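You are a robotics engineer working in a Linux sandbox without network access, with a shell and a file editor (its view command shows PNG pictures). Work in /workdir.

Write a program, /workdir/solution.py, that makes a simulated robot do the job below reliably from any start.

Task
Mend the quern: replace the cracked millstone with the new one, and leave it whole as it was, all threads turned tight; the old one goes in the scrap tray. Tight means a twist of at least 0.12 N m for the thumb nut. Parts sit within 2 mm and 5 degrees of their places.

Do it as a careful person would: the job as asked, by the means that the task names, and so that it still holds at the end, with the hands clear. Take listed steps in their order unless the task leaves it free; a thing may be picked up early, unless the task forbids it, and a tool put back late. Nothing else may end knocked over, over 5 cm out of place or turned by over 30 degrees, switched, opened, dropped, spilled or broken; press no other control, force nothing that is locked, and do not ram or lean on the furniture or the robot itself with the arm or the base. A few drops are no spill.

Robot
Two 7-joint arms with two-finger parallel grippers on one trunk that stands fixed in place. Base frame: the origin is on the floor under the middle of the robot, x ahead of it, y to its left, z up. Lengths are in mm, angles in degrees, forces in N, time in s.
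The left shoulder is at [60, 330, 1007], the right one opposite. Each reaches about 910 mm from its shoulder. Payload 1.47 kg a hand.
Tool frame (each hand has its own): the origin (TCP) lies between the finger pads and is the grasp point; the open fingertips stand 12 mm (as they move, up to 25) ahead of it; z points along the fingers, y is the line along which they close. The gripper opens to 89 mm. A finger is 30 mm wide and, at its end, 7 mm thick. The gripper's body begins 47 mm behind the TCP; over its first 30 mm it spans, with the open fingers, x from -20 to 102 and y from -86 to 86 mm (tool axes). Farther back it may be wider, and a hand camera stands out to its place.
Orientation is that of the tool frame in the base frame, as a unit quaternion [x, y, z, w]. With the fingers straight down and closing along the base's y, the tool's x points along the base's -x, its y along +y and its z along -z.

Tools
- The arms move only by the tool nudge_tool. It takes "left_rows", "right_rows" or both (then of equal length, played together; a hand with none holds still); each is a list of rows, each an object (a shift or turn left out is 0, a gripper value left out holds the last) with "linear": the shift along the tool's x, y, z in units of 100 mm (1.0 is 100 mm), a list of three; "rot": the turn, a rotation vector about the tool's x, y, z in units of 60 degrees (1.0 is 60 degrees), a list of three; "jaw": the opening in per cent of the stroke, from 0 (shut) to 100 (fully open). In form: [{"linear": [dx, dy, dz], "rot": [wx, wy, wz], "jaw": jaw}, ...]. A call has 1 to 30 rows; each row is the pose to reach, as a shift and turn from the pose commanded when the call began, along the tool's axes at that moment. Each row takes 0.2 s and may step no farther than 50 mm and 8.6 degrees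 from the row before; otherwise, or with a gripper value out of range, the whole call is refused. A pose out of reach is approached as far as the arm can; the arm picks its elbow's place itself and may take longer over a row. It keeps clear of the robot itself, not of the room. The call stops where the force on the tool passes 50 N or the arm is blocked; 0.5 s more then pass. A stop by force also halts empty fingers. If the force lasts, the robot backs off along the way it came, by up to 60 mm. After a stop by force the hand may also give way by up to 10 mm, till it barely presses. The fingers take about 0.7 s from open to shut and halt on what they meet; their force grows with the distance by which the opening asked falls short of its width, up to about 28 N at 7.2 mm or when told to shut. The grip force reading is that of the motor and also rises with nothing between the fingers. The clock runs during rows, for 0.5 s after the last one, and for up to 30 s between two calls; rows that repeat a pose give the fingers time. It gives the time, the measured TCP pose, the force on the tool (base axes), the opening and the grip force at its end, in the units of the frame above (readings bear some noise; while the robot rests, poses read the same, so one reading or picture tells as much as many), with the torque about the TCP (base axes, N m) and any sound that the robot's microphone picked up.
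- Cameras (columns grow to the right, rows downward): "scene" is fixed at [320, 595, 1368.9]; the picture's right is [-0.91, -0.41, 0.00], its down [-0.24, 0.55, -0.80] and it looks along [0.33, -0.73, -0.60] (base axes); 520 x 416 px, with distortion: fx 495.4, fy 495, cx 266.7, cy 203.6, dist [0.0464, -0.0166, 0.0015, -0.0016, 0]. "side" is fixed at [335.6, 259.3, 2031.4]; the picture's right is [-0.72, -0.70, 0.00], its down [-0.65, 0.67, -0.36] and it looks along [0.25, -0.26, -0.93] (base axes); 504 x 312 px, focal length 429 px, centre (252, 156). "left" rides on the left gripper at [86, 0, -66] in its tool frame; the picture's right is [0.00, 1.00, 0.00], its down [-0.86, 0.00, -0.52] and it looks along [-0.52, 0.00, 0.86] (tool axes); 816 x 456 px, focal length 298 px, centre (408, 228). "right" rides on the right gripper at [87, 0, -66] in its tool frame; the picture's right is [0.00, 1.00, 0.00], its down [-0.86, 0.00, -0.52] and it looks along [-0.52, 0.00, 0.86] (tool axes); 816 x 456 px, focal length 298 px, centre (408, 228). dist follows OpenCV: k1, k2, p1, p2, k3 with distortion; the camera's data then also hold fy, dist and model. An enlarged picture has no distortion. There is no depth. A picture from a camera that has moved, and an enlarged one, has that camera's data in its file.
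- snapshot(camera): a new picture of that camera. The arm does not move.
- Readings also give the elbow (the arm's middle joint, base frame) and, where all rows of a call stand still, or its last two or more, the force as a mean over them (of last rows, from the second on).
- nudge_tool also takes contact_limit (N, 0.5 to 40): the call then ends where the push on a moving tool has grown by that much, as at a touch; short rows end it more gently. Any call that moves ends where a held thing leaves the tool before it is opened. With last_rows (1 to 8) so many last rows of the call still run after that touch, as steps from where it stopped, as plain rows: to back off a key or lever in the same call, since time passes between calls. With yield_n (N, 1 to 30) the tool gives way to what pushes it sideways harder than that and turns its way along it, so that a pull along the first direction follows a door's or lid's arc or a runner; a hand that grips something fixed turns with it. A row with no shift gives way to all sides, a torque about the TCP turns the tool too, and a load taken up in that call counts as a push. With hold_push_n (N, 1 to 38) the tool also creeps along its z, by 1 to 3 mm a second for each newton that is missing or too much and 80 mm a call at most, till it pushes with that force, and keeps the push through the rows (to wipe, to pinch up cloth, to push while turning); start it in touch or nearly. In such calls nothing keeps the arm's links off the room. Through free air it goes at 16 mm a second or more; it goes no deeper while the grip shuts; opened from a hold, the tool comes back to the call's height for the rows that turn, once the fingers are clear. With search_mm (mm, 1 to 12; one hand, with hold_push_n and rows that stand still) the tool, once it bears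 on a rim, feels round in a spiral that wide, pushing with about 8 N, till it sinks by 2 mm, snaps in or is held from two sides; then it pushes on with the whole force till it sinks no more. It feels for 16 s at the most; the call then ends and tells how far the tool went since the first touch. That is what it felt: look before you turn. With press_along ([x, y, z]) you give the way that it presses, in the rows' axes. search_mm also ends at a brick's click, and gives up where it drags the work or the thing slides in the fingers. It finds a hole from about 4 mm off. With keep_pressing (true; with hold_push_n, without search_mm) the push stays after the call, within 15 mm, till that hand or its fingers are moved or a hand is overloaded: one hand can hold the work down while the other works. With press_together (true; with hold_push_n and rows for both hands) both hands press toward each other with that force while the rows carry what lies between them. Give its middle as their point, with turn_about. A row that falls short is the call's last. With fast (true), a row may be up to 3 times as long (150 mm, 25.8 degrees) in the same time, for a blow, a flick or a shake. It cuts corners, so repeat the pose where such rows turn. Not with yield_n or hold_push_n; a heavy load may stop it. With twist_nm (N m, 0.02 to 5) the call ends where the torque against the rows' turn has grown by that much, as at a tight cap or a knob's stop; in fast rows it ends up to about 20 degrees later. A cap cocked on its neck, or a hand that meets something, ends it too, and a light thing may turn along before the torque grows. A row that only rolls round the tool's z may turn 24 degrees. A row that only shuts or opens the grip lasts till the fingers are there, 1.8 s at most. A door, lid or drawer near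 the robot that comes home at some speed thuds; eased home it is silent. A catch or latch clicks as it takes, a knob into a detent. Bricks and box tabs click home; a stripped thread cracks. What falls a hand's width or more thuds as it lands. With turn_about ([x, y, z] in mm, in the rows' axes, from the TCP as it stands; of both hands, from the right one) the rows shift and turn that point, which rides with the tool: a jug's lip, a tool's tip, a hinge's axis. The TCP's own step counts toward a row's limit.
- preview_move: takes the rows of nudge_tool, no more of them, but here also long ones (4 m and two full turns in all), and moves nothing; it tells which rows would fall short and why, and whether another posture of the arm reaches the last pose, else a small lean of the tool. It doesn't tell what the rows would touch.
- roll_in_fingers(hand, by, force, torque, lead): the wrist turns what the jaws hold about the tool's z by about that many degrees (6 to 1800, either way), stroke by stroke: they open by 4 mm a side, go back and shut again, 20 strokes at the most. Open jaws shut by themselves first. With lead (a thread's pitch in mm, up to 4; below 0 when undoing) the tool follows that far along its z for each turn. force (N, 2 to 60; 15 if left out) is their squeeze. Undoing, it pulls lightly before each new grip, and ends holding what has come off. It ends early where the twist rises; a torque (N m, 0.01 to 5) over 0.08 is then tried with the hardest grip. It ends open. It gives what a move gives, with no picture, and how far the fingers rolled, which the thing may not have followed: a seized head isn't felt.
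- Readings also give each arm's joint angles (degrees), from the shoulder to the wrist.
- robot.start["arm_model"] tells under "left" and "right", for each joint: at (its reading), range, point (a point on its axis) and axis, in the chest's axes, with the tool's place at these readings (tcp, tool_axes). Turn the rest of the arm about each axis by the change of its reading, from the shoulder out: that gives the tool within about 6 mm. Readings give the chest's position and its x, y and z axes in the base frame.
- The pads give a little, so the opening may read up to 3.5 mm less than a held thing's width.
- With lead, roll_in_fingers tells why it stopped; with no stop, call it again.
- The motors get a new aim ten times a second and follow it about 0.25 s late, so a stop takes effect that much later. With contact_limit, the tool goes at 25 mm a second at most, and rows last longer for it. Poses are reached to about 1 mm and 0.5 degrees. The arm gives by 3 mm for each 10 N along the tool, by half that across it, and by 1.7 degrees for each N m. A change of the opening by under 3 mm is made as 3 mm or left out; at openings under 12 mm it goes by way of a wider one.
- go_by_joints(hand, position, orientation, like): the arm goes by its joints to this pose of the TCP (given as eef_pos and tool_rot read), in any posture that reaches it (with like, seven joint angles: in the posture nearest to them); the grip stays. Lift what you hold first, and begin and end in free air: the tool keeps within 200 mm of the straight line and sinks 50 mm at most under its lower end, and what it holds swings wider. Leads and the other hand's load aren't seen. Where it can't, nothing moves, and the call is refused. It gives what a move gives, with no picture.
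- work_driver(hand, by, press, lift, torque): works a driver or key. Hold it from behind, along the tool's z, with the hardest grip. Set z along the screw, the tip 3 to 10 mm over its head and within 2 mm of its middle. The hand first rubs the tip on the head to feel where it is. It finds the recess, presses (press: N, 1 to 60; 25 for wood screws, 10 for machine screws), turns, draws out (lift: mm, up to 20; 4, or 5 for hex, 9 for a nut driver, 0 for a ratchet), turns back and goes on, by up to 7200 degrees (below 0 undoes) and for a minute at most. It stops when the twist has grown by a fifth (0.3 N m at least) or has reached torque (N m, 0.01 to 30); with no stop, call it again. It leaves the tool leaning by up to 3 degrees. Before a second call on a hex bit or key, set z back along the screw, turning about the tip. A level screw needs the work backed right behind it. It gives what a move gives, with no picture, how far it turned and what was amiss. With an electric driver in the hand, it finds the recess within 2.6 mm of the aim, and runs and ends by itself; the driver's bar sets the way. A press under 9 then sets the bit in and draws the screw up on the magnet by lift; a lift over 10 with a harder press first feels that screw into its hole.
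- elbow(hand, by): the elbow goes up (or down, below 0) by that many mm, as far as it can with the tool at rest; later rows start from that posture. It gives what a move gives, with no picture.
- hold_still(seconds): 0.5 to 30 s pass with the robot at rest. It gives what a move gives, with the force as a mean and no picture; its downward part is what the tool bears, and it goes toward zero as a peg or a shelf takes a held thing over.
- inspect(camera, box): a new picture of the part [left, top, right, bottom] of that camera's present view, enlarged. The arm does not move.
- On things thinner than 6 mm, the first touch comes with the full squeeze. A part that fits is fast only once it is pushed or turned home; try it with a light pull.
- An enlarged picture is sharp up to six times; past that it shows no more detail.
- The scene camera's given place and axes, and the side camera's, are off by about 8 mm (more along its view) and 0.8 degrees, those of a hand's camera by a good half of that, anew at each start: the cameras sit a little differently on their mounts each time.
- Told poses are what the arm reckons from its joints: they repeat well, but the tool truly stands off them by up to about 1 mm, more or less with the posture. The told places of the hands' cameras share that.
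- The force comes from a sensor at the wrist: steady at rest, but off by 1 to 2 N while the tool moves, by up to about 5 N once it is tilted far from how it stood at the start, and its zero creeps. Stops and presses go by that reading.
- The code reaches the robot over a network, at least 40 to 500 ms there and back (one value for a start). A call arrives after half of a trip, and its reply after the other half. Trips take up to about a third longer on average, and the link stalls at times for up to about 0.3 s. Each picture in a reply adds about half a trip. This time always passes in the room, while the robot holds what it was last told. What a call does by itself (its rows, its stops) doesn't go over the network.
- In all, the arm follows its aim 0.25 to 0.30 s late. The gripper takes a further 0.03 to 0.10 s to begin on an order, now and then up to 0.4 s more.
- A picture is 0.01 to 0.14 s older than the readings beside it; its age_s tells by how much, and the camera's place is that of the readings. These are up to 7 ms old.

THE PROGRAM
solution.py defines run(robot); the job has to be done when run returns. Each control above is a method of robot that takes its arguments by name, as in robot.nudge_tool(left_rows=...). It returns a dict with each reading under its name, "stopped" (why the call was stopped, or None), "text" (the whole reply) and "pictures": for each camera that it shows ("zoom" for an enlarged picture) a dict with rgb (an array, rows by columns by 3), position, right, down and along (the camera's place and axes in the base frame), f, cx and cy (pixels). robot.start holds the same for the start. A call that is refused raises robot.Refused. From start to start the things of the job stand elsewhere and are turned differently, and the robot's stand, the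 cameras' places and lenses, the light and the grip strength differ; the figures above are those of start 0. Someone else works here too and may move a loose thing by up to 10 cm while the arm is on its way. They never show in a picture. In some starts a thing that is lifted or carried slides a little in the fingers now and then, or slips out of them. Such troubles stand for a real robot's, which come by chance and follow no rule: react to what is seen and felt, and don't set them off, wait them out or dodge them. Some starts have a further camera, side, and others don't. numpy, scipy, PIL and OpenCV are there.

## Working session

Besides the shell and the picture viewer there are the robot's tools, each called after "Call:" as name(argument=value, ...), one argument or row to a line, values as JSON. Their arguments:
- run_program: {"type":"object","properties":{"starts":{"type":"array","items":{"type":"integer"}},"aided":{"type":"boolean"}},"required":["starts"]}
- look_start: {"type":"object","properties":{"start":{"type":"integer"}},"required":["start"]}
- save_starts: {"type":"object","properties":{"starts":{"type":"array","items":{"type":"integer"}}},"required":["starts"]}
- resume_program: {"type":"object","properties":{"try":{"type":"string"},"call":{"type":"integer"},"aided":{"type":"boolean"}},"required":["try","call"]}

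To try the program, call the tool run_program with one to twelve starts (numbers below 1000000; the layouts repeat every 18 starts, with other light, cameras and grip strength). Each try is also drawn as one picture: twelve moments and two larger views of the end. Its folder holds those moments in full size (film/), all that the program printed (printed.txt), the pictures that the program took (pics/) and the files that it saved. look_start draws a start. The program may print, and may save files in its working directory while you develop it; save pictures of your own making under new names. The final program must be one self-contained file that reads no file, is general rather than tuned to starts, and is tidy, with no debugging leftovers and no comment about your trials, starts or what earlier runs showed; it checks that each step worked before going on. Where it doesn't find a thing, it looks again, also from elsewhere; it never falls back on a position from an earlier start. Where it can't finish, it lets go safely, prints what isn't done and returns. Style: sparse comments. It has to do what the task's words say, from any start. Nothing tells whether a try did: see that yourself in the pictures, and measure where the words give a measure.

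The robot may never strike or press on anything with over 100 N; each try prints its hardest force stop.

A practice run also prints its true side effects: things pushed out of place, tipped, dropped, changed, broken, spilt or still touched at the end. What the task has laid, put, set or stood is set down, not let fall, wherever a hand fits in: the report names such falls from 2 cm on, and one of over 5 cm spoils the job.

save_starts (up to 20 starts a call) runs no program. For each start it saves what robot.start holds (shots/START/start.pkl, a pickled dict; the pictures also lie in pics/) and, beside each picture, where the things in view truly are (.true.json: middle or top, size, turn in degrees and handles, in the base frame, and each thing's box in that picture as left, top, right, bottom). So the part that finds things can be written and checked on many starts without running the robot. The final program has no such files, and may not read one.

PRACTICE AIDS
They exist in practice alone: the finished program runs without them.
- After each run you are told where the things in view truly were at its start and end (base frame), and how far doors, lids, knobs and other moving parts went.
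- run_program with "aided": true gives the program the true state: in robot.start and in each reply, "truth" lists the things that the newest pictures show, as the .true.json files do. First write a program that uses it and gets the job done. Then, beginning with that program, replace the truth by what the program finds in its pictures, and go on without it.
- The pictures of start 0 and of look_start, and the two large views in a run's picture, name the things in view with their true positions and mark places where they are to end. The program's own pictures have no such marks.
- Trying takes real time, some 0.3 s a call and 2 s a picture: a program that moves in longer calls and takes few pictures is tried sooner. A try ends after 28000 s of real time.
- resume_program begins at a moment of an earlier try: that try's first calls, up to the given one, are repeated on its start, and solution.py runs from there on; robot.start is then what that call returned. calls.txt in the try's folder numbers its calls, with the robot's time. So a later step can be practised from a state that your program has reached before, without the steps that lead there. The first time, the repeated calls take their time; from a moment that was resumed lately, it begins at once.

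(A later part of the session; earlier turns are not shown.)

```bash
cd /workdir; cat runs/030_start306/log.txt | head -80; ls runs/030_start306 | head -50; cat src/g_scene.py
```

```text
   0.0 #0   get_bearings()
   0.0 #0    table_height([view1, view2]) -> 742.00  
   0.0 #0    table_tint(view1, 742.00) -> [-0.0, -0.1, 5.4]  
   0.0 #0    table_tint(view2, 742.00) -> [-0.1, -0.1, 5.4]  
   0.0 #0    patches quern [[600.0, -50.0, 767.0], [352.0, -297.0, 767.0], [352.0, 0.0, 767.0], [584.0, -446.0, 767.0]]
   0.0 #0    calibrate_on((600.0 -49.5 742.0 y-0.0 t0.0))
   0.0 #0     circle(right, (600.0 -49.5 742.0 y-0.0 t0.0))
   4.2 #1      move(left, [(570.0 500.0 1032.0 y60.0 t180.0) of 14], 37, None) -> False at (570.0 500.7 1032.3 y59.9 t179.8) w88.7 F[0, 0, 0] j[12, 14, -36, 91, 8, 77, -144] 
   4.2 #1      travel(right, (571.8 -39.2 1012.0 y-20.0 t180.0), 88.70)
   7.0 #2       move(right, [(571.8 -39.2 1012.0 y-20.0 t180.0) of 10], 37, 88.70) -> False at (571.5 -39.1 1011.8 y-20.0 t179.7) w88.7 F[0, 0, 0] j[50, 25, -27, 79, 11, 79, -137] 
   7.0 #3      look(right, [600.0, -49.5, 802.0], 130) -> view3  
   7.0 #3      sight_quern(view3, (600.0 -49.5 742.0 y-0.0 t0.0)) -> (595.0 -39.3 743.6 y-122.7 t0.2)  cpu 2.9
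   7.0 #3      match [view3] (595.0 -39.3 743.6 y-122.7 t0.2) 0.70
   7.0 #3      travel(right, (605.3 -11.1 943.6 y-20.0 t180.0), 88.70)
  12.2 #4       move(right, [(605.3 -11.1 943.6 y-20.0 t180.0) of 6], 37, 88.70) -> False at (605.9 -10.6 944.1 y-20.0 t179.7) w88.7 F[0, 0, 0] j[48, 36, -26, 73, 16, 74, -138] 
  12.2 #5      look(right, [595.0, -39.3, 803.6], 85) -> view4  
  12.2 #5      sight_quern(view4, (595.0 -39.3 743.6 y-122.7 t0.2)) -> (595.0 -39.4 743.4 y-122.8 t0.1)  cpu 3.0
  12.2 #5      match [view4] (595.0 -39.4 743.4 y-122.8 t0.1) 0.65
  12.2 #5      travel(right, (562.9 -54.3 958.4 y-110.0 t180.0), 88.70)
  19.1 #6       move(right, [(562.9 -54.3 958.4 y-110.0 t180.0) of 15], 37, 88.70) -> False at (562.7 -54.2 958.4 y-109.8 t179.8) w88.7 F[0, 0, 0] j[65, 26, -45, 92, 20, 70, -54] 
  19.1 #7      look(right, [595.0, -39.4, 803.4], 85) -> view5  
  19.1 #7      sight_quern(view5, (595.0 -39.4 743.4 y-122.8 t0.1)) -> (604.7 -36.3 743.3 y-122.7 t0.1)  cpu 2.9
  19.1 #7      match [view5] (604.7 -36.3 743.3 y-122.7 t0.1) 0.69
  19.1 #7      travel(right, (628.2 -44.8 938.3 y160.0 t180.0), 88.70)
  26.0 #8       move(right, [(628.2 -44.8 938.3 y160.0 t180.0) of 15], 37, 88.70) -> False at (628.2 -44.7 937.9 y160.0 t179.9) w88.7 F[0, 0, 0] j[60, 47, -55, 71, 37, 80, 28] 
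  26.0 #9      look(right, [604.7, -36.3, 803.3], 85) -> view6  
  26.0 #9      sight_quern(view6, (604.7 -36.3 743.3 y-122.7 t0.1)) -> (608.3 -46.6 743.6 y-122.5 t0.2)  cpu 3.2
  26.0 #9      match [view6] (608.3 -46.6 743.6 y-122.5 t0.2) 0.67
  26.0 #9      travel(right, (636.5 -56.9 958.6 y70.0 t180.0), 88.70)
  33.2 #10      move(right, [(636.5 -56.9 958.6 y70.0 t180.0) of 15], 37, 88.70) -> False at (636.8 -56.8 958.4 y69.9 t179.9) w88.7 F[0, 0, 0] j[61, 53, -68, 67, 48, 88, 113] 
  33.2 #11     look(right, [608.3, -46.6, 803.6], 85) -> view7  
  33.2 #11     sight_quern(view7, (608.3 -46.6 743.6 y-122.5 t0.2)) -> (598.1 -50.1 743.5 y-122.5 t0.2)  cpu 2.6
  33.2 #11     match [view7] (598.1 -50.1 743.5 y-122.5 t0.2) 0.71
  33.2 #11     circle -> [[(606.6 -138.3 1023.9 y-20.0 t148.9), (37.6 -76.4 281.5 y100.7 t148.7)] of 5] 
  33.2 #11    calibrate(right, [[(606.6 -138.3 1023.9 y-20.0 t148.9), (37.6 -76.4 281.5 y100.7 t148.7)] of 5]) -> (601.6 -43.0 744.5 y-122.8 t0.0)  
  33.2 #11    travel(right, (601.6 -43.0 913.7 y160.0 t180.0), 0)
  40.5 #12     move(right, [(601.6 -43.0 913.7 y160.0 t180.0) of 15], 37, 0) -> False at (601.3 -43.1 914.4 y159.7 t179.8) w0.0 F[0, 0, 0] j[67, 44, -56, 82, 37, 74, 28] 
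  41.4 #13    set_jaws(right, 0) -> None at (601.4 -43.2 914.4 y159.7 t179.8) w0.0 F[0, 0, 0] j[67, 44, -56, 82, 37, 74, 28] 
  46.1 #14        stop: stopped in row 21 (right hand): the force on the tool changed by as much as was asked; the commanded pose now 
  46.1 #14     move(right, [(601.6 -43.0 877.7 y160.0 t180.0)], 1.50, contact_limit=2.50) -> True at (602.0 -42.8 886.7 y160.2 t179.7) w0.0 F[0, 0, 1] j[66, 45, -55, 85, 38, 70, 26] 
  47.3 #15        stop: stopped in row 3 (right hand): the force on the tool changed by as much as was asked; the commanded pose now l
  47.3 #15     move(right, [(601.6 -43.0 877.7 y160.0 t180.0)], 1.50, contact_limit=2.50) -> True at (601.9 -42.9 886.7 y160.2 t179.7) w0.0 F[0, 0, 1] j[66, 45, -55, 85, 38, 70, 26] 
  47.3 #15    feel(right, (601.6 -43.0 877.7 y160.0 t180.0), 2.50) -> 8.97 at (601.9 -42.9 886.7 y160.2 t179.7) w0.0 F[0, 0, 1] j[66, 45, -55, 85, 38, 70, 26] 
  48.5 #16    move(right, [(601.6 -43.0 941.7 y160.0 t180.0)]) -> False at (601.6 -43.1 942.4 y160.1 t179.9) w0.0 F[0, 0, 0] j[66, 42, -56, 80, 34, 76, 29] 
  48.5 #16    calibrate(right, [[(606.6 -138.3 1023.9 y-20.0 t148.9), (37.6 -76.4 281.5 y100.7 t148.7)] of 5], 739.42) -> (601.6 -43.0 739.4 y-122.8 t0.0)  
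  48.5 #16    circle(left, (601.6 -43.0 739.4 y-122.8 t0.0))
  53.6 #17     move(right, [(570.0 -500.0 1029.4 y-60.0 t180.0) of 21], 37, None) -> False at (570.4 -500.4 1029.0 y-59.9 t179.9) w0.0 F[0, 1, 0] j[26, 18, -52, 92, 14, 78, -148] 
  53.6 #17     travel(left, (572.1 -52.3 1009.4 y20.0 t180.0), 88.70)
  58.2 #18      move(left, [(572.1 -52.3 1009.4 y20.0 t180.0) of 19], 37, 88.70) -> False at (570.7 -52.3 1010.5 y20.0 t179.7) w88.7 F[0, 0, 0] j[42, 36, -9, 59, 5, 85, -126] 
  58.2 #19     look(left, [601.6, -43.0, 799.4], 130) -> view8  
  58.2 #19     sight_quern(view8, (601.6 -43.0 739.4 y-122.8 t0.0)) -> (599.7 -42.0 741.8 y-122.2 t0.3)  cpu 2.8
  58.2 #19     match [view8] (599.7 -42.0 741.8 y-122.2 t0.3) 0.73
  58.2 #19     travel(left, (589.4 -13.8 941.8 y20.0 t180.0), 88.70)
  63.1 #20      move(left, [(589.4 -13.8 941.8 y20.0 t180.0) of 6], 37, 88.70) -> False at (588.6 -13.8 942.3 y20.0 t179.7) w88.7 F[1, 0, 0] j[39, 34, -9, 74, 5, 72, -130] 
  63.1 #21     look(left, [599.7, -42.0, 801.8], 85) -> view9  
  63.1 #21     sight_quern(view9, (599.7 -42.0 741.8 y-122.2 t0.3)) -> (599.2 -42.2 741.7 y-122.6 t0.1)  cpu 3.0
  63.1 #21     match [view9] (599.2 -42.2 741.7 y-122.6 t0.1) 0.69
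  63.1 #21     travel(left, (614.2 -10.2 956.7 y110.0 t180.0), 88.70)
  70.1 #22      move(left, [(614.2 -10.2 956.7 y110.0 t180.0) of 15], 37, 88.70) -> False at (613.1 -10.2 957.3 y109.7 t179.6) w88.7 F[1, 0, 0] j[47, 40, -25, 65, 17, 78, -47] 
  70.1 #23     look(left, [599.2, -42.2, 801.7], 85) -> view10  
  70.1 #23     sight_quern(view10, (599.2 -42.2 741.7 y-122.6 t0.1)) -> (603.0 -43.7 741.3 y-122.3 t0.2)  cpu 2.9
  70.1 #23     match [view10] (603.0 -43.7 741.3 y-122.3 t0.2) 0.72
  70.1 #23     travel(left, (619.0 -30.3 936.3 y-160.0 t180.0), 88.70)
  77.0 #24      move(left, [(619.0 -30.3 936.3 y-160.0 t180.0) of 15], 37, 88.70) -> False at (618.6 -30.1 937.2 y-160.1 t179.7) w88.7 F[0, 0, 0] j[53, 48, -38, 60, 28, 80, 40] 
  77.0 #25     look(left, [603.0, -43.7, 801.3], 85) -> view11  
  77.0 #25     sight_quern(view11, (603.0 -43.7 741.3 y-122.3 t0.2)) -> (604.5 -40.7 741.8 y-122.1 t0.2)  cpu 3.0
  77.0 #25     match [view11] (604.5 -40.7 741.8 y-122.1 t0.2) 0.70
  77.0 #25     travel(left, (576.3 -50.9 956.8 y-70.0 t180.0), 88.70)
  84.0 #26      move(left, [(576.3 -50.9 956.8 y-70.0 t180.0) of 15], 37, 88.70) -> False at (576.2 -50.6 956.8 y-69.9 t179.8) w88.7 F[1, 0, 0] j[67, 47, -54, 66, 37, 83, 129] 
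  84.0 #27     look(left, [604.5, -40.7, 801.8], 85) -> view12  
  84.0 #27     sight_quern(view12, (604.5 -40.7 741.8 y-122.1 t0.2)) -> (600.9 -38.7 741.6 y-122.7 t0.1)  cpu 2.1
  84.0 #27     match [view12] (600.9 -38.7 741.6 y-122.7 t0.1) 0.67
  84.0 #27     circle -> [[(546.6 30.7 1023.2 y-159.7 t148.8), (27.8 -73.8 284.4 y-41.5 t148.8)] of 5] 
  84.0 #27    calibrate(left, [[(546.6 30.7 1023.2 y-159.7 t148.8), (27.8 -73.8 284.4 y-41.5 t148.8)] of 5], 739.42) -> (601.9 -41.5 739.4 y-122.5 t0.0)  
  84.0 #27    calibrate_on -> True 
  84.0 #27  ==== STEP <lambda> [('right', [-0.79, 3.89, 7.2, -0.09, -0.07, 0.09]), ('left', [-0.29, 1.6, 3.37, 0.1, 0.02, 0.09])]
  84.0 #27  find(new stone)
  84.0 #27   survey(0)
  84.0 #27    travel(right, (441.6 -273.0 1049.4 y-10.0 t170.0), 88.70)
  94.2 #29     move(left, [(570.0 500.0 1029.4 y60.0 t180.0) of 32], 37, None) -> False at (570.7 499.9 1029.8 y59.7 t180.0) w88.7 F[0, 0, -1] j[22, 16, -47, 92, 12, 77, -147] 
calls.txt
film
film.png
log.txt
pics
printed.txt
solution.py
state_027_lambda.pkz
view_001.pkl
view_002.pkl
view_003.pkl
view_004.pkl
view_005.pkl
view_006.pkl
view_007.pkl
view_008.pkl
view_009.pkl
view_010.pkl
view_011.pkl
view_012.pkl
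view_013.pkl
view_014.pkl
view_015.pkl
view_016.pkl
view_017.pkl
view_018.pkl
view_019.pkl
view_020.pkl
view_021.pkl
view_022.pkl
view_023.pkl
view_024.pkl
view_025.pkl
view_026.pkl
view_027.pkl
view_028.pkl
view_029.pkl
view_030.pkl
view_031.pkl
view_032.pkl
view_033.pkl
view_034.pkl
view_035.pkl
view_036.pkl
view_037.pkl
view_038.pkl
view_039.pkl
view_040.pkl
view_041.pkl
view_042.pkl
# ---------------------------------------------------------------- knowing where things are

class Bench:
    """The things on the table, and the hands' ways to find them and to move among them."""

    def __init__(self, robot):
        self.robot = robot
        self.hands = [Hand(robot, "right"), Hand(robot, "left")]
        stone, stone_grips, crank_grips = stone_shape(Shape()), [(0, 0, 13)], [(0, 0, 4), (49, 0, 27)]
        self.quern = Thing("quern", base_shape(Shape()), "dark", (0, 0, 30), 66, 1)
        self.tray = Thing("scrap tray", tray_shape(Shape(3)), "white", (0, 0, 15), 62, 180)
        self.old = Thing("cracked stone", stone, "brown", (0, 0, 15), 30, 180, BED_TOP, stone_grips)
        self.new = Thing("new stone", stone, "grey", (0, 0, 15), 30, 180, BED_TOP, stone_grips)
        self.crank = Thing("crank", crank_shape(Shape()), "red", (3, 0, 4), 13, 360, STONE_TOP, crank_grips)
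        self.nut = Thing("thumb nut", nut_shape(Shape(1)), "brass", (0, 0, 13), 16, 30, SHOULDER, [(0, 0, 18)])
        self.things = [self.quern, self.tray, self.old, self.new, self.crank, self.nut]
        self.on_spindle = {self.old: (BED_TOP, 0), self.crank: (STONE_TOP, 0), self.nut: (SHOULDER, 0)}
        self.table, self.crank_yaw, self.botched = None, None, []

    @property
    def worker(self):
        return self.hands[0]

    def known(self, *left_out):
        return [(thing.shape, thing.pose) for thing in self.things if thing.pose is not None and thing not in left_out]

    def screens(self, view, thing):
        """What may hide the thing in this view."""
        return self.known(thing) + view.load

    def place(self, thing, pose):
        """Notes a thing's pose (None: unknown); what is on the spindle goes with the quern."""
        if pose is not None and (not thing.grips or (tilt_of(pose) < 4 and pose[2, 3] < self.table.z + 2.5)):
            pose = standing(*pose[:2, 3], self.table.z, yaw_of(pose))
        if thing.pose is not None:
            thing.last_seen = thing.centre
        thing.pose = pose
        if thing is self.quern:
            for part, (height, yaw) in self.on_spindle.items():
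                part.pose = None if pose is None else standing(*pose[:2, 3], self.table.z + height, yaw)

    def forget(self, thing):
        self.on_spindle.pop(thing, None)
        self.place(thing, None)

    def threaded(self, pose):
        """Whether a part in this pose has the spindle through it, or will have once it is let go."""
        return (self.quern.pose is not None and apart(pose, self.quern.pose) < 3.5 and tilt_of(pose) < 10
                and pose[2, 3] < self.table.z + SPINDLE_TOP + 7)

    def release(self, hand):
        part, hand.part = hand.part, None
        self.place(part, hand.pose @ hand.grip)
        if self.threaded(part.pose):
            self.on_spindle[part] = part.pose[2, 3] - self.table.z, yaw_of(part.pose)
        hand.set_jaws(hand.width + 14)
        hand.aim = hand.pose

    def choose_worker(self, quern, part=None):
        """The work on the quern falls to a hand that reaches it, and if possible the part too."""
        def trouble(hand):
            return hand.awkward(quern[:3, 3] + 150 * UP), 0 if part is None else hand.awkward(part[:3, 3]), hand.sign

        if not any(hand.part for hand in self.hands):
            self.hands.sort(key=trouble)

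    # moving

    def travel(self, hand, goal, opening=None):
        """Goes to the goal, or as near above it as is clear. What is held is carried low."""
        self.make_way(hand)
        self.cross(hand, goal, opening)

    def make_way(self, hand):
        self.withdraw(self.hands[hand is self.hands[0]])

    def go_near(self, hand, goal):
        with suppress(OutOfReach):
            self.travel(hand, hand.pulled_in(goal), None if hand.part else Hand.OPEN)

    def withdraw(self, hand):
        home = pointing_down(570, hand.sign * 500, self.table.z + 290, hand.sign * 60)
        for _ in range(3):
            if apart(hand.pose, home) > 40:
                with suppress(OutOfReach):
                    self.cross(hand, home)
        if apart(hand.pose, home) > 150:
            raise OutOfReach(f"the {hand.side} arm can't draw back")
        if (hand.twisted() or hand.fell_short) and not hand.part:
            hand.untwist(home)

    def get_ready(self, hand):
        self.make_way(hand)
        if hand.twisted() or hand.fell_short:
            self.withdraw(hand)

    def cross(self, hand, goal, opening=None):
        points = [hand_points(round(width)) for width in (hand.opening, opening) if width is not None]
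        if hand.part:
            points.append(apply(hand.grip, hand.part.shape.edges[::2, 0]))
        points, step = np.vstack(points), 18 if hand.part else 36
        heights = self.table.heights(self.known(), margin=10)
        poses = [hand.aim] + hand.route([goal], step)
        levels = np.array([pose[2, 3] for pose in poses])
        lost = any(thing.pose is None and thing is not hand.part for thing in self.things)
        room = 40 if lost else 26 if hand.part else 10    # what is held may slide down in the fingers
        least = levels + room - [self.table.clearance(heights, apply(pose, points)) for pose in poses]
        if apart(hand.aim, goal) > 60:
            lowest = levels - [apply(pose, points)[:, 2].min() for pose in poses]
            least[1:-1] = np.maximum(least, self.table.z + lowest + (32 if hand.part else 150))[1:-1]
            least[0] = max(least[0], min(levels[0] + 60 * (not hand.part), least[1]))
        first, last = (raised(poses[k], max(least[k] - levels[k], 0)) for k in (0, -1))
        least[[0, -1]] = first[2, 3], last[2, 3]
        wide = ndimage.maximum_filter1d(least if hand.part else np.maximum(least, levels), 3)
        arch = np.minimum(np.maximum.accumulate(wide), np.maximum.accumulate(wide[::-1])[::-1])
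        limit = max(hand.overreach(first), hand.overreach(last), 0)
        poses = [hand.pulled_in(raised(pose, lift), limit) for pose, lift in zip(poses, arch - levels)]
        if hand.part and first[2, 3] > levels[0] + 3 and hand.move([first], 5, contact_limit=12):
            part = hand.part
            self.release(hand)
            if part not in self.on_spindle:
                self.forget(part)
            raise Again(f"the {part.name} doesn't come free")
        if opening is not None and first[2, 3] > levels[0] + 3:
            hand.move([first])
        hand.move([first, *poses, last], step + 1, opening)

    # looking

    def get_bearings(self):
        """Finds the quern and the table's height, and calibrates both hand cameras on the quern."""
        views = [View(self.robot.start["pictures"][hand.side], hand) for hand in self.hands]
        for attempt in range(4):
            self.table = Table(table_height(views))
            for view in views:
                view.hand.table_tint = table_tint(view, self.table.z)
            for point in patches(views, self.quern, (600, 0), (250, 450), [self.table.z + 25])[:3]:
                guess = standing(point[0], point[1], self.table.z)
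                self.choose_worker(guess)
                if self.worker.overreach(pointing_down(*point + 120 * UP, 0)) < 30 and self.calibrate_on(guess):
                    return
            for hand in self.hands:
                self.cross(hand, pointing_down(400 + 40 * attempt, hand.sign * 220, self.table.z + 330, 0))
            views = [hand.look() for hand in self.hands]
        raise Failed("the quern wasn't found")

    def circle(self, hand, pose):
        """Sightings of the whole quern from five sides, or None if it isn't there or was moved meanwhile."""
        sightings = []
        self.get_ready(hand)
        for k, (height, roll, x, y) in enumerate([(270, 20, -30, 0), (200, 20, 0, 30), (215, 110, 25, -25),
                                                  (195, 200, -25, 0), (215, 290, 0, -30)]):
            self.go_near(hand, standing(*pose[:3, 3], hand.sign * roll) @ pointing_down(x, y, height, 0))
            view = hand.look(pose[:3, 3] + 60 * UP, 85 if k else 130)
            before, pose = pose, sight_quern(view, pose)
            if match([view], WHOLE_QUERN, pose) < 0.42 or (k and apart(before, pose) > 25):
                return None
            sightings.append((view.told, inverse(view.camera) @ pose))
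        return sightings

    def calibrate_on(self, guess):
        worker, helper = self.hands
        sightings = self.circle(worker, guess)
        if not sightings:
            return False
        pose = calibrate(worker, sightings)
        top = pointing_down(*pose[:2, 3], pose[2, 3] + NUT_TOP + fingertip(0), worker.sign * 200)
        self.travel(worker, raised(top, 22), 0)
        worker.set_jaws(0)
        touched = worker.feel(raised(top, -14), 2.5)
        z = worker.pose[2, 3] - NUT_TOP - fingertip(0)
        worker.move([raised(top, 50)])
        if not touched or abs(z - pose[2, 3]) > 14:
            return False
        self.table = Table(z)
        pose = calibrate(worker, sightings, z)
        sightings = self.circle(helper, pose)
        if not sightings:
            return False
        calibrate(helper, sightings, z)
        self.on_spindle = {part: (part.seat, yaw_of(pose)) for part in self.on_spindle}
        self.place(self.quern, pose)
        return True

    def survey(self, attempt=0):
        """Wide views of the table; notes it if the quern or the tray has been moved."""
        hand, views = self.worker, []
        x, y = (580, 0) if self.quern.pose is None else self.quern.pose[:2, 3]
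        for dx, dy, roll in [[(-160, 230, 10), (-160, -170, 10), (0, -60, 90)],
                             [(40, 260, 90), (40, -150, 270), (-200, 0, 10)],
                             [(-100, -220, 300), (-100, 330, 70), (60, 0, 180)]][attempt % 3]:
            pose = pointing_down(max(x + dx, 390), y + hand.sign * dy, self.table.z + 310, hand.sign * roll, 10)
            self.go_near(hand, pose)
            views.append(hand.look())
        for thing in (self.quern, self.tray):
            if thing.pose is not None and match(views, thing.shape, thing.pose, self.screens(views[0], thing), 2) < 0.3:
                self.place(thing, None)
        self.table.chart(views, self.known())
        return views

    def ceiling(self, cells):
        return self.table.at(self.table.heights(self.known(), margin=25, clutter=0), cells) + 45

    def find(self, *things):
        """Searches the whole table for these things, and for the quern and the tray if they are missing."""
        for attempt in range(4):
            views = self.survey(attempt)
            wanted = [thing for thing in dict.fromkeys((self.quern, self.tray) + things) if thing.pose is None]
            for thing in wanted:
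                heights = self.table.z + (np.arange(5, 150, 10) if thing.grips else thing.middle[2:])
                points = patches(views, thing, (600, 0), (320, 700), heights, self.ceiling)
                points = [point for point in points if self.table.at(self.table.top, point)][:8]
                for point in sorted(points, key=lambda point: np.hypot(*(point - thing.last_seen)[:2]) > 130)[:3]:
                    if thing.pose is None:
                        self.examine(thing, point, attempt)
            self.table.chart(views, self.known())
            missing = [thing.name for thing in wanted if thing.pose is None]
            if not missing:
                return
        raise Failed(f"the {' and the '.join(missing)} can't be found")

    def examine(self, thing, point, attempt=0):
        """Takes two close views of the place and notes the thing's pose if it is there."""
        over = pointing_down(*point + (55 + thing.radius) * UP, 0)
        hand = min(self.hands, key=lambda hand: (not hand.part, hand.awkward(over[:3, 3])))
        if hand.overreach(over) > 90 + 30 * attempt:
            return
        views = []
        for roll in (30, 120) if attempt % 2 == 0 else (290, 200):
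            self.go_near(hand, over @ turn(z=-hand.sign * roll))
            views.append(hand.look(point, thing.radius + 48))
        heights = point[2] + (np.arange(-28, 29, 4) if thing.grips else np.zeros(1))
        closer = patches(views, thing, point, (2.5 * thing.radius,) * 2, heights)[:1] if thing.grips else []
        for near in closer + [point]:
            pose, quality = recognise(views, thing, near, self.screens(views[0], thing), self.table.z)
            in_both = all(view.inside(view.project(apply(pose, thing.middle))) for view in views)
            if quality > (0.45 if in_both else 0.58) and self.possible(thing, pose):
                self.place(thing, pose)
                if thing is self.nut and self.threaded(pose):
                    self.on_spindle[thing] = pose[2, 3] - self.table.z, 0
                return

    def possible(self, thing, pose):
        points = apply(pose, thing.shape.edges[::5, 0])
        return points[:, 2].min() > self.table.z - 5 and all(
            shape.depth(apply(inverse(at), points)).max() < 4 for shape, at in self.known(thing))

    def confirm(self, view, thing):
        """Refines a thing's pose from the view; it has to be about where it was."""
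        others, shape = self.screens(view, thing), thing.shape
        if thing in self.on_spindle:
            pose = scan([view], shape, spins(thing.pose, thing.period), grid(1, 0, 0, 12), 1, others)[0]
            pose = refine([view], shape, pose, [0.3, 0.3, 3, 0.3, 0.3, 8], others)
        else:
            pose = scan([view], shape, [thing.pose], grid(2, 16, 16, 0), 1.5, others)[0]
            pose = refine([view], shape, pose, [5, 5, 0.05, 0.05, 0.05, min(thing.period / 20, 8)], others)
        if match([view], shape, pose, others, 0.6) < 0.4:
            self.forget(thing)
            raise Again(f"the {thing.name} isn't where it was")
        if thing in self.on_spindle:
            self.on_spindle[thing] = pose[2, 3] - self.table.z, yaw_of(pose)
        self.place(thing, pose)

    def confirm_quern(self, hand):
        view = hand.look(self.quern.pose[:3, 3] + 85 * UP, 72)
        if hand.part:
            self.measure_grip(view)
        self.confirm(view, self.quern)
        return view

    def measure_grip(self, view):
        """Finds how the held part sits in the fingers."""
        hand, part = view.hand, view.hand.part
        pivot = shift(z=apply(hand.grip, part.grips[0])[2])
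        poses = [view.tool @ pivot @ turn(y=lean) @ inverse(pivot) @ hand.grip for lean in (0, -9, 9, -18, 18)]
        poses = poses[:1] + scan([view], part.shape, poses, grid(1.5, 9, 0, 14) @ view.tool[:3, :3].T, 1.2, keep=5)
        poses = [refine([view], part.shape, pose, [4, 0.5, 4, 1.5, 6, 8], (), part.middle, view.tool) for pose in poses]
        pose = max(poses, key=lambda pose: match([view], part.shape, pose))
        axis = view.tool[:3, :3] @ hand.grip[:3, 2]
        bend = np.cross(pose[:3, 2], axis)
        if np.linalg.norm(bend) < np.radians(2.5):
            pose = shift(*pose[:3, 3]) @ turn(*np.degrees(bend)) @ shift(*-pose[:3, 3]) @ pose
            pose = refine([view], part.shape, pose, [4, 0.5, 4, 0.01, 0.01, 8], (), part.middle, view.tool)
        hand.sure = match([view], part.shape, pose) > 0.38
        if hand.sure:
            hand.grip = inverse(view.tool) @ pose
```

```bash
cd /workdir; cat src/c_parts.py src/e_table.py; cat sv.py
```

```text
# ---------------------------------------------------------------- the quern, the tray and the hand

BED_TOP, STONE_TOP, SHOULDER, SPINDLE_TOP, NUT_TOP = 66.0, 90.0, 99.0, 109.0, 123.0
TRAY_FLOOR, BOARD_TOP = 4.0, 8.0
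THREAD_PITCH, THREAD_LENGTH, NUT_TORQUE = 1.25, 8.0, 0.2


def base_shape(shape):
    shape.solid(ROUND, [(68, 0), (68, 16), (55.7, 20)])
    shape.solid(ROUND, [(55.7, 20), (55.7, 55)]).hollow(ROUND, [(51.8, 46), (51.8, 55)], through=False)
    shape.solid(ROUND, [(29, 46), (29, BED_TOP)]).solid(SMALL, [(5, BED_TOP), (5, SHOULDER)])
    return shape.solid(SMALL, [(4, SHOULDER), (4, SPINDLE_TOP - 1), (3, SPINDLE_TOP)])


def stone_shape(shape, z=0.0):
    shape.solid(ROUND, [(29, z), (29, z + 24)]).solid(HEX, [(10.4, z + 24), (10.4, z + 32)])
    shape.mark(SMALL, 5.4, z + 32).mark(SMALL, 5.4, z, facing=-1)
    return shape.mark(SMALL, 3.9, z + 24, (0, 21)).mark(SMALL, 3.9, z + 24, (0, -21))


def crank_shape(shape, z=0.0):
    shape.solid(ROUND, [(16.6, z), (16.6, z + 8)]).hollow(HEX, [(10.85, z), (10.85, z + 8)])
    shape.solid(rectangle(20.6, 6.6), [(1, z), (1, z + 7)], (34.6, 0))
    return shape.solid(SMALL, [(6, z + 7), (8.5, z + 13.5), (8.5, z + 38), (5, z + 42.6)], (49, 0))


def nut_shape(shape, z=0.0):
    shape.solid(SMALL, [(13, z), (13, z + 3.1), (12.3, z + 4)]).solid(SMALL, [(10, z + 4), (10, z + 11)])
    return shape.solid(polygon(12), [(14, z + 11), (14, z + 22), (12, z + 24)]).mark(SMALL, 4.2, z, facing=-1)


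def tray_shape(shape):
    shape.solid(rounded(65, 60, 14), [(0.97, 0), (1, 26)])
    shape.hollow(rounded(62, 57, 11), [(0.97, TRAY_FLOOR), (1, 26)], through=False)
    rim = shape.edges[:, 0, 2] > 25.9    # its other edges are lost in shadows
    shape.edges, shape.sharp = shape.edges[rim], shape.sharp[rim]
    return shape


WHOLE_QUERN = nut_shape(crank_shape(stone_shape(base_shape(Shape()), BED_TOP), STONE_TOP), SHOULDER)

# r, b and g are log(red / green), log(blue / green) and log(green), less those of the table.
COLOURS = {
    "table": lambda r, b, g: (r < 0.05) & (abs(b + 0.1) < 0.2) & (g > -1.7),
    "board": lambda r, b, g: (abs(r - 0.2) < 0.15) & (b - g / 2 < -0.08) & (b > -0.8),
    "grey": lambda r, b, g: (abs(r - 0.17) < 0.11) & (b - g / 2 > -0.08) & (g > -0.9),
    "white": lambda r, b, g: (abs(r - 0.12) < 0.08) & (b - g / 2 > -0.08) & (g > -0.3) & (b > -0.03),
    "dark": lambda r, b, g: (r > 0.05) & (abs(g + 1.45) < 0.85),
    "brown": lambda r, b, g: (abs(r - 0.44) < 0.18) & (abs(b + 0.5) < 0.24) & (abs(g + 0.75) < 0.9),
    "brass": lambda r, b, g: (abs(r - 0.5) < 0.4) & (b < -0.9),
    "red": lambda r, b, g: (r > 0.85) & (b > -0.6),
}


class Thing:
    """Its colour shows in a patch of this radius about the middle; it repeats every period degrees."""

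    def __init__(self, name, shape, colour, middle, radius, period, seat=None, grips=()):
        self.name, self.shape, self.colour = name, shape, colour
        self.middle, self.radius, self.period = np.array(middle, float), radius, period
        self.seat, self.grips = seat, grips
        self.corners = np.vstack(shape.corners)
        self.pose, self.last_seen = None, np.zeros(3)

    @property
    def centre(self):
        return apply(self.pose, self.middle)


def fingertip(opening):
    """How far the fingertips stand ahead of the TCP."""
    return np.sqrt(55 ** 2 - (opening / 2 - 8.9) ** 2) - 30


def finger_boxes(opening):
    tip, inner = fingertip(opening), opening / 2
    return [((-x, x), (side * (inner + near), side * (inner + far)), (tip - back, tip - front))
            for side in (-1, 1)
            for x, near, far, back, front in [(15, 0.8, 7.8, 40, 0), (15, 0.8, 12.8, 70, 18), (19, 3, 38, 90, 41)]]


def finger_shape(opening):
    shape = Shape(spacing=50)
    for x, y, z in finger_boxes(opening):
        shape.solid(rectangle(x[1] + 0.5, np.ptp(y) / 2), [(1, z[0]), (1, z[1] + 0.5)], (0, np.mean(y)))
    return shape


@lru_cache(maxsize=64)
def hand_points(opening):
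    """Points on the fingers, the gripper's body and its camera, in the tool frame."""
    body = [((-22, 22), (-50, 50), (-77, -47)), ((-38, 38), (-55, 55), (-220, -77)),
            ((-52, -30), (-20, 20), (-130, -85)), ((70, 112), (-22, 22), (-95, -54)),
            ((30, 80), (-10, 10), (-130, -75))]
    points = []
    for box in finger_boxes(opening) + body:
        lines = [np.linspace(a, b, int(abs(b - a) / (4 if box[2][1] > -20 else 8)) + 2) for a, b in box]
        block = np.stack(np.meshgrid(*lines), -1).reshape(-1, 3)
        points.append(block[((block == block.min(0)) | (block == block.max(0))).sum(1) >= 2 - (box[2][1] > -60)])
    return np.vstack(points)


# ---------------------------------------------------------------- the table

def disc(radius):
    size = int(radius)
    return (np.hypot(*np.mgrid[-size:size + 1, -size:size + 1]) <= radius).astype(np.uint8)


def flat_grid(step, centre, *radii):
    points = grid(step, *radii, 0)
    return points.reshape(2 * round(radii[0] / step) + 1, -1, 3) + [centre[0], centre[1], 0]


def table_height(views):
    """The level at which two views show the same pattern; the things on the table raise it a little."""
    cells, levels, costs = flat_grid(6, (650, 0), 300, 700), np.arange(600, 900, 4.0), []
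    layers = [np.dstack([view.tints, view.clear_of()]).astype(np.float32) for view in views]
    for z in levels:
        first, second = (sample(layer, view.project(cells + z * UP)) for view, layer in zip(views, layers))
        gaps = (first - second)[(first[..., 3] > 0.99) & (second[..., 3] > 0.99), :3]
        costs.append(np.minimum(np.abs(gaps - np.median(gaps, 0)) @ [1, 0.5, 0], 0.1).mean())
    return levels[np.argmin(ndimage.gaussian_filter1d(costs, 1.5) - ndimage.gaussian_filter1d(costs, 15))] - 10


def table_tint(view, z):
    """The commonest colour ahead of the robot."""
    points = grid(8, 200, 450, 0) + [600, 0, z]
    tints = sample(view.tints, view.project(points[~view.hidden(points)]))
    tint = np.median(tints, 0)
    for _ in range(4):
        gaps = np.linalg.norm((tints - tint) * [1, 0.5, 0.1], axis=1)
        tint = np.median(tints[gaps <= np.quantile(gaps, 0.4)], 0)
    return tint


def patches(views, thing, centre, radii, heights, ceiling=None):
    """Points where the views agree on a patch of the thing's colour and size, best first."""
    cells = flat_grid(thing.radius / 4, centre, *radii)
    inner, ring = disc(3.7).astype(np.float32), (disc(7.5) - np.pad(disc(5.5), 2)).astype(np.float32)
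    layers = [np.dstack([view.coloured(thing.colour), ~(view.coloured("table") | view.coloured("board")),
                         np.ones(view.image.shape[:2])]) * view.clear_of()[..., None] for view in views]
    best, level = np.zeros((2,) + cells.shape[:2])
    for z in heights:
        total, weight = 0, 0.3
        for view, layer in zip(views, layers):
            flat = sample(layer.astype(np.float32), view.project(cells + z * UP))
            within, around = (cv2.filter2D(flat, -1, kernel / kernel.sum()) for kernel in (inner, ring))
            clutter = (0.7 * around[..., 0] + 0.3 * around[..., 1]) / (around[..., 2] + 0.02)
            total, weight = total + within[..., 0] * (1 - clutter), weight + within[..., 2]
        score = total / weight * (True if ceiling is None else z <= ceiling(cells))
        best, level = np.maximum(best, score), np.where(score > best, z, level)
    best = cv2.GaussianBlur(best, (0, 0), 1)
    peaks = np.argwhere((best == ndimage.maximum_filter(best, 11)) & (best > 0.08))
    return [cells[i, j] + level[i, j] * UP for i, j in sorted(peaks, key=lambda peak: -best[tuple(peak)])]


class Table:
    """Where the table is bare, and how high things stand on it."""
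    CELL = 2.5

    def __init__(self, z):
        self.z = z
        self.cells = flat_grid(self.CELL, (620, 0), 400, 800)
        self.bare = self.top = np.zeros(self.cells.shape[:2], bool)
        self.clutter = np.zeros(self.cells.shape[:2], np.float32)

    def chart(self, views, known):
        seen = False
        for view in views:
            clear = view.clear_of(known)
            layers = np.dstack([view.coloured("table") & view.clear_of(), view.coloured("board") & clear, clear])
            seen = seen | (sample(layers.astype(np.float32), view.project(self.cells + self.z * UP)) > 0.5)
        bare, board = (cv2.morphologyEx(seen[..., k].astype(np.uint8), cv2.MORPH_OPEN, disc(size))
                       for k, size in ((0, 2), (1, 6)))
        labels = ndimage.label(bare)[0]
        sizes = np.bincount(labels.ravel())[1:]
        self.bare = np.isin(labels, 1 + np.flatnonzero(sizes > sizes.max() / 20))
        hull = cv2.convexHull(np.argwhere(self.bare)[:, ::-1].astype(np.int32))
        self.top = cv2.fillConvexPoly(np.zeros_like(bare), hull, 1) > 0
        nearest = ndimage.distance_transform_edt(~seen.any(-1), return_distances=False, return_indices=True)
        unknown = (seen[..., 2] & ~seen[..., 0] & (board == 0))[tuple(nearest)] & self.top
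        unknown &= self.heights(known, clutter=0) < self.z + 1
        unknown = cv2.morphologyEx(unknown.astype(np.uint8), cv2.MORPH_OPEN, disc(4)) > 0
        self.clutter = np.maximum(self.guess_heights(unknown), BOARD_TOP * (board > bare) * self.top)

    def guess_heights(self, mask):
        """Unknown things are taken to rise away from the robot, the higher the bulkier they are."""
        cells = np.cumsum(mask, 0)
        run = self.CELL * (cells - np.maximum.accumulate(cells * ~mask, 0))
        labels, count = ndimage.label(mask)
        bulk = ndimage.maximum(self.distance(mask), labels, np.arange(count + 1))[labels]
        heights = np.minimum(70 + 1.5 * ndimage.maximum_filter1d(run, 29, 1), 50 + 2.5 * bulk)
        return cv2.dilate(np.minimum(heights, 280) * mask, disc(2))

    def sloping_clutter(self, point):
        """The clutter if what stands beside the point leans away from it, as a leaflet does."""
        away = np.linalg.norm((self.cells - point)[..., :2], axis=2)
        slope = np.maximum(1.8 * (self.distance(self.clutter > 20) - 5), 3 * (away - 45))
        return np.where(self.clutter > 20, np.clip(slope, 0, self.clutter), self.clutter)

    def distance(self, mask):
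        return cv2.distanceTransform(mask.astype(np.uint8), cv2.DIST_L2, 5) * self.CELL

    def index(self, points):
        index = np.round((points[..., :2] - self.cells[0, 0, :2]) / self.CELL).astype(np.int32)
        return np.clip(index, 0, np.array(self.bare.shape, np.int32) - 1)

    def heights(self, known, margin=0.0, clutter=None):
        """The height of what stands in each cell or within the margin of it."""
        heights = np.full(self.bare.shape, self.z + (self.clutter if clutter is None else clutter), np.float32)
        for shape, pose in known:
            for k, corners in enumerate(shape.corners):
                layer = np.zeros_like(heights)
                for points in [corners] + ([shape.floors[k]] if k in shape.floors else []):
                    points = apply(pose, points)
                    cv2.fillConvexPoly(layer, cv2.convexHull(self.index(points)[:, ::-1].copy()), points[:, 2].max())
                heights = np.maximum(heights, layer)
        return cv2.dilate(heights, disc(margin / self.CELL))

    def at(self, layer, points):
        index = self.index(points)
        return layer[index[..., 0], index[..., 1]]

    def clearance(self, heights, points):
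        return (points[:, 2] - self.at(heights, points)).min()


# sv.py run cols scale [c] n n n   : show views
from dev import *
run,cols,scale,*ns=sys.argv[1:]
cl='c' in ns; ims=[]
for n in ns:
    if n=='c': continue
    v=rview(run,int(n)); ims.append(label(np.ascontiguousarray(v.rgb[:,:,::-1]),n))
    if cl: ims.append(classes(v))
sheet(ims,int(cols),'v/a.png',float(scale))
```

```bash
cd /workdir; sed -n '80,400p' runs/030_start306/log.txt | cut -c1-260 | grep -v "move(\|travel(" | head -90; python3 sv.py 030_start306 2 1 c 13 14 15
```

```text
  98.0 #31    look(right) -> view13  
 101.9 #33    look(right) -> view14  
 105.7 #35    look(right) -> view15  
 105.7 #35    match [view15 of 3] (601.6 -43.0 739.4 y-122.8 t0.0) 0.73
 105.7 #35    survey -> [view15 of 3] 
 105.7 #35   patches scrap tray [[678.0, -264.0, 754.0], [724.0, 170.0, 754.0], [926.0, 46.0, 754.0], [926.0, 698.0, 754.0]]
 105.7 #35   examine(scrap tray, [677.5, -263.5, 754.4], 0)
 109.4 #37    look(right, [677.5, -263.5, 754.4], 110) -> view16  
 113.5 #39    look(right, [677.5, -263.5, 754.4], 110) -> view17  
 113.5 #39    recognise([view16, view17], scrap tray, [677.5, -263.5, 754.4], [[shape, (601.6 -43.0 838.4 y-122.8 t0.0)] of 4], 739.42) -> [(667.8 -261.7 739.4 y94.1 t0.2), 0.72]  cpu 1.9
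 113.5 #39    possible(scrap tray, (667.8 -261.7 739.4 y94.1 t0.2)) -> True  
 113.5 #39   patches new stone [[765.0, 142.0, 754.0], [758.0, 570.0, 754.0], [922.0, 8.0, 744.0], [412.0, 428.0, 764.0]]
 113.5 #39   examine(new stone, [765.0, 142.5, 754.4], 0)
 124.3 #42    look(left, [765.0, 142.5, 754.4], 78) -> view18  
 125.5 #43         nudge_tool left hand out of reach, approached as far as the arm can: row 2 (row 2: the arm is stretched; short by 4.0 mm and 0.0 degrees)
 125.5 #43      !! OutOfReach the left arm fell short 
 125.5 #44    look(left, [765.0, 142.5, 754.4], 78) -> view19  
 125.5 #44    patches new stone [[735.0, 142.0, 730.0]]
 125.5 #44    recognise([view18, view19], new stone, [735.0, 142.5, 730.4], [[shape, (601.6 -43.0 838.4 y-122.8 t0.0)] of 5], 739.42) -> [(746.4 137.1 740.2 y89.7 t85.8), 0.45]  cpu 16.8
 125.5 #44    possible(new stone, (746.4 137.1 740.2 y89.7 t85.8)) -> False  
 125.5 #44    recognise([view18, view19], new stone, [765.0, 142.5, 754.4], [[shape, (601.6 -43.0 838.4 y-122.8 t0.0)] of 5], 739.42) -> [(767.8 142.9 751.6 y-56.2 t85.9), 0.45]  cpu 16.6
 125.5 #44   examine(new stone, [922.5, 7.5, 744.4], 0)
 125.5 #44   examine(new stone, [757.5, 217.5, 744.4], 0)
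 158.2 #46         nudge_tool left hand out of reach, approached as far as the arm can: row 5 (row 5: the arm is stretched; short by 7.0 mm and 0.0 degrees)
 158.2 #46      !! OutOfReach the left arm fell short 
 158.2 #47    look(left, [757.5, 217.5, 744.4], 78) -> view20  
 161.0 #48         nudge_tool left hand out of reach, approached as far as the arm can: row 9 (row 9: the arm is stretched; short by 3.0 mm and 4.0 degrees)
 161.0 #48      !! OutOfReach the left arm fell short 
 161.0 #49    look(left, [757.5, 217.5, 744.4], 78) -> view21  
 161.0 #49    patches new stone [[772.0, 142.0, 740.0], [682.0, 188.0, 752.0]]
 161.0 #49    recognise([view20, view21], new stone, [772.5, 142.5, 740.4], [[shape, (601.6 -43.0 838.4 y-122.8 t0.0)] of 5], 739.42) -> [(780.4 119.9 741.6 y57.6 t99.6), 0.22]  cpu 16.0
 161.0 #49    recognise([view20, view21], new stone, [757.5, 217.5, 744.4], [[shape, (601.6 -43.0 838.4 y-122.8 t0.0)] of 5], 739.42) -> [(786.9 242.1 725.1 y151.3 t106.3), 0.26]  cpu 16.9
 161.0 #49   survey(1)
 197.3 #52    look(right) -> view22  
 204.0 #55    look(right) -> view23  
 212.7 #58    look(right) -> view24  
 212.7 #58    match [view24 of 3] (601.6 -43.0 739.4 y-122.8 t0.0) 0.78
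 212.7 #58    match [view24 of 3] (667.8 -261.7 739.4 y94.1 t0.0) 0.55
 212.7 #58    survey -> [view24 of 3] 
 212.7 #58   patches new stone [[772.0, 142.0, 744.0], [922.0, 15.0, 744.0], [675.0, 120.0, 774.0], [412.0, -465.0, 744.0]]
 212.7 #58   examine(new stone, [772.5, 142.5, 744.4], 1)
 220.8 #60     untwist(right, (570.0 -500.0 1029.4 y-60.0 t180.0)) -> None at (570.3 -499.7 1028.9 y-59.9 t179.9) w88.7 F[0, 1, 0] j[-25, 12, 7, 92, -1, 76, -138] 
 228.0 #62         nudge_tool left hand out of reach, approached as far as the arm can: row 12 (row 12: the arm is stretched; short by 6.0 mm and 3.0 degrees)
 228.0 #62      !! OutOfReach the left arm fell short 
 228.0 #63    look(left, [772.5, 142.5, 744.4], 78) -> view25  
 229.7 #64         nudge_tool left hand out of reach, approached as far as the arm can: row 5 (row 5: the arm is stretched; short by 4.0 mm and 8.0 degrees)
 229.7 #64      !! OutOfReach the left arm fell short 
 229.7 #65    look(left, [772.5, 142.5, 744.4], 78) -> view26  
 229.7 #65    patches new stone [[772.0, 150.0, 748.0], [698.0, 135.0, 764.0], [698.0, 218.0, 772.0]]
 229.7 #65    recognise([view25, view26], new stone, [772.5, 150.0, 748.4], [[shape, (601.6 -43.0 838.4 y-122.8 t0.0)] of 5], 739.42) -> [(781.5 116.8 738.7 y-59.4 t113.3), 0.31]  cpu 11.2
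 229.7 #65    recognise([view25, view26], new stone, [772.5, 142.5, 744.4], [[shape, (601.6 -43.0 838.4 y-122.8 t0.0)] of 5], 739.42) -> [(783.9 113.3 729.4 y96.2 t113.3), 0.32]  cpu 11.1
 229.7 #65   examine(new stone, [922.5, 15.0, 744.4], 1)
 229.7 #65   examine(new stone, [675.0, 120.0, 774.4], 1)
 254.6 #67    look(left, [675.0, 120.0, 774.4], 78) -> view27  
 258.6 #69    look(left, [675.0, 120.0, 774.4], 78) -> view28  
 258.6 #69    patches new stone [[675.0, 120.0, 758.0], [600.0, 45.0, 802.0]]
 258.6 #69    recognise([view27, view28], new stone, [675.0, 120.0, 758.4], [[shape, (601.6 -43.0 838.4 y-122.8 t0.0)] of 5], 739.42) -> [(684.8 132.1 770.2 y-61.6 t72.1), 0.25]  cpu 12.0
 258.6 #69    recognise([view27, view28], new stone, [675.0, 120.0, 774.4], [[shape, (601.6 -43.0 838.4 y-122.8 t0.0)] of 5], 739.42) -> [(669.0 126.7 761.9 y3.1 t86.7), 0.25]  cpu 11.5
 258.6 #69   survey(2)
 296.0 #73    look(right) -> view29  
 304.0 #76    look(right) -> view30  
 308.3 #78    look(right) -> view31  
 308.3 #78    match [view31 of 3] (601.6 -43.0 739.4 y-122.8 t0.0) 0.75
 308.3 #78    match [view31 of 3] (667.8 -261.7 739.4 y94.1 t0.0) 0.46
 308.3 #78    survey -> [view31 of 3] 
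 308.3 #78   patches new stone [[810.0, -698.0, 744.0], [518.0, -638.0, 764.0], [352.0, 225.0, 764.0], [922.0, 8.0, 744.0]]
 308.3 #78   examine(new stone, [517.5, -637.5, 764.4], 2)
 315.6 #81    look(right, [517.5, -637.5, 764.4], 78) -> view32  
 319.5 #83    look(right, [517.5, -637.5, 764.4], 78) -> view33  
 319.5 #83    patches new stone [[480.0, -698.0, 736.0]]
 319.5 #83    recognise([view32, view33], new stone, [480.0, -697.5, 736.4], [[shape, (601.6 -43.0 838.4 y-122.8 t0.0)] of 5], 739.42) -> [(485.0 -709.7 732.0 y81.4 t104.1), 0.37]  cpu 12.0
 319.5 #83    recognise([view32, view33], new stone, [517.5, -637.5, 764.4], [[shape, (601.6 -43.0 838.4 y-122.8 t0.0)] of 5], 739.42) -> [(513.1 -657.0 778.5 y82.0 t108.1), 0.36]  cpu 11.6
 319.5 #83   examine(new stone, [922.5, 7.5, 744.4], 2)
 319.5 #83   examine(new stone, [585.0, -442.5, 744.4], 2)
 348.6 #86    look(right, [585.0, -442.5, 744.4], 78) -> view34  
 352.6 #88    look(right, [585.0, -442.5, 744.4], 78) -> view35  
 352.6 #88    patches new stone [[592.0, -442.0, 736.0]]
 352.6 #88    recognise([view34, view35], new stone, [592.5, -442.5, 736.4], [[shape, (601.6 -43.0 838.4 y-122.8 t0.0)] of 5], 739.42) -> [(586.6 -441.2 756.4 y157.8 t165.8), 0.32]  cpu 11.6
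 352.6 #88    recognise([view34, view35], new stone, [585.0, -442.5, 744.4], [[shape, (601.6 -43.0 838.4 y-122.8 t0.0)] of 5], 739.42) -> [(587.6 -440.9 754.6 y141.3 t163.9), 0.31]  cpu 10.9
 352.6 #88   survey(3)
 381.4 #91    look(right) -> view36  
 385.3 #93    look(right) -> view37  
 389.0 #95    look(right) -> view38  
 389.0 #95    match [view38 of 3] (601.6 -43.0 739.4 y-122.8 t0.0) 0.75
 389.0 #95    match [view38 of 3] (667.8 -261.7 739.4 y94.1 t0.0) 0.32
 389.0 #95    survey -> [view38 of 3] 
 389.0 #95   patches new stone [[758.0, 570.0, 754.0], [922.0, 8.0, 744.0], [412.0, -592.0, 764.0], [412.0, -518.0, 774.0]]
 389.0 #95   examine(new stone, [922.5, 7.5, 744.4], 3)
 389.0 #95   examine(new stone, [765.0, 150.0, 754.4], 3)
 402.5 #99    look(left, [765.0, 150.0, 754.4], 78) -> view39  
```

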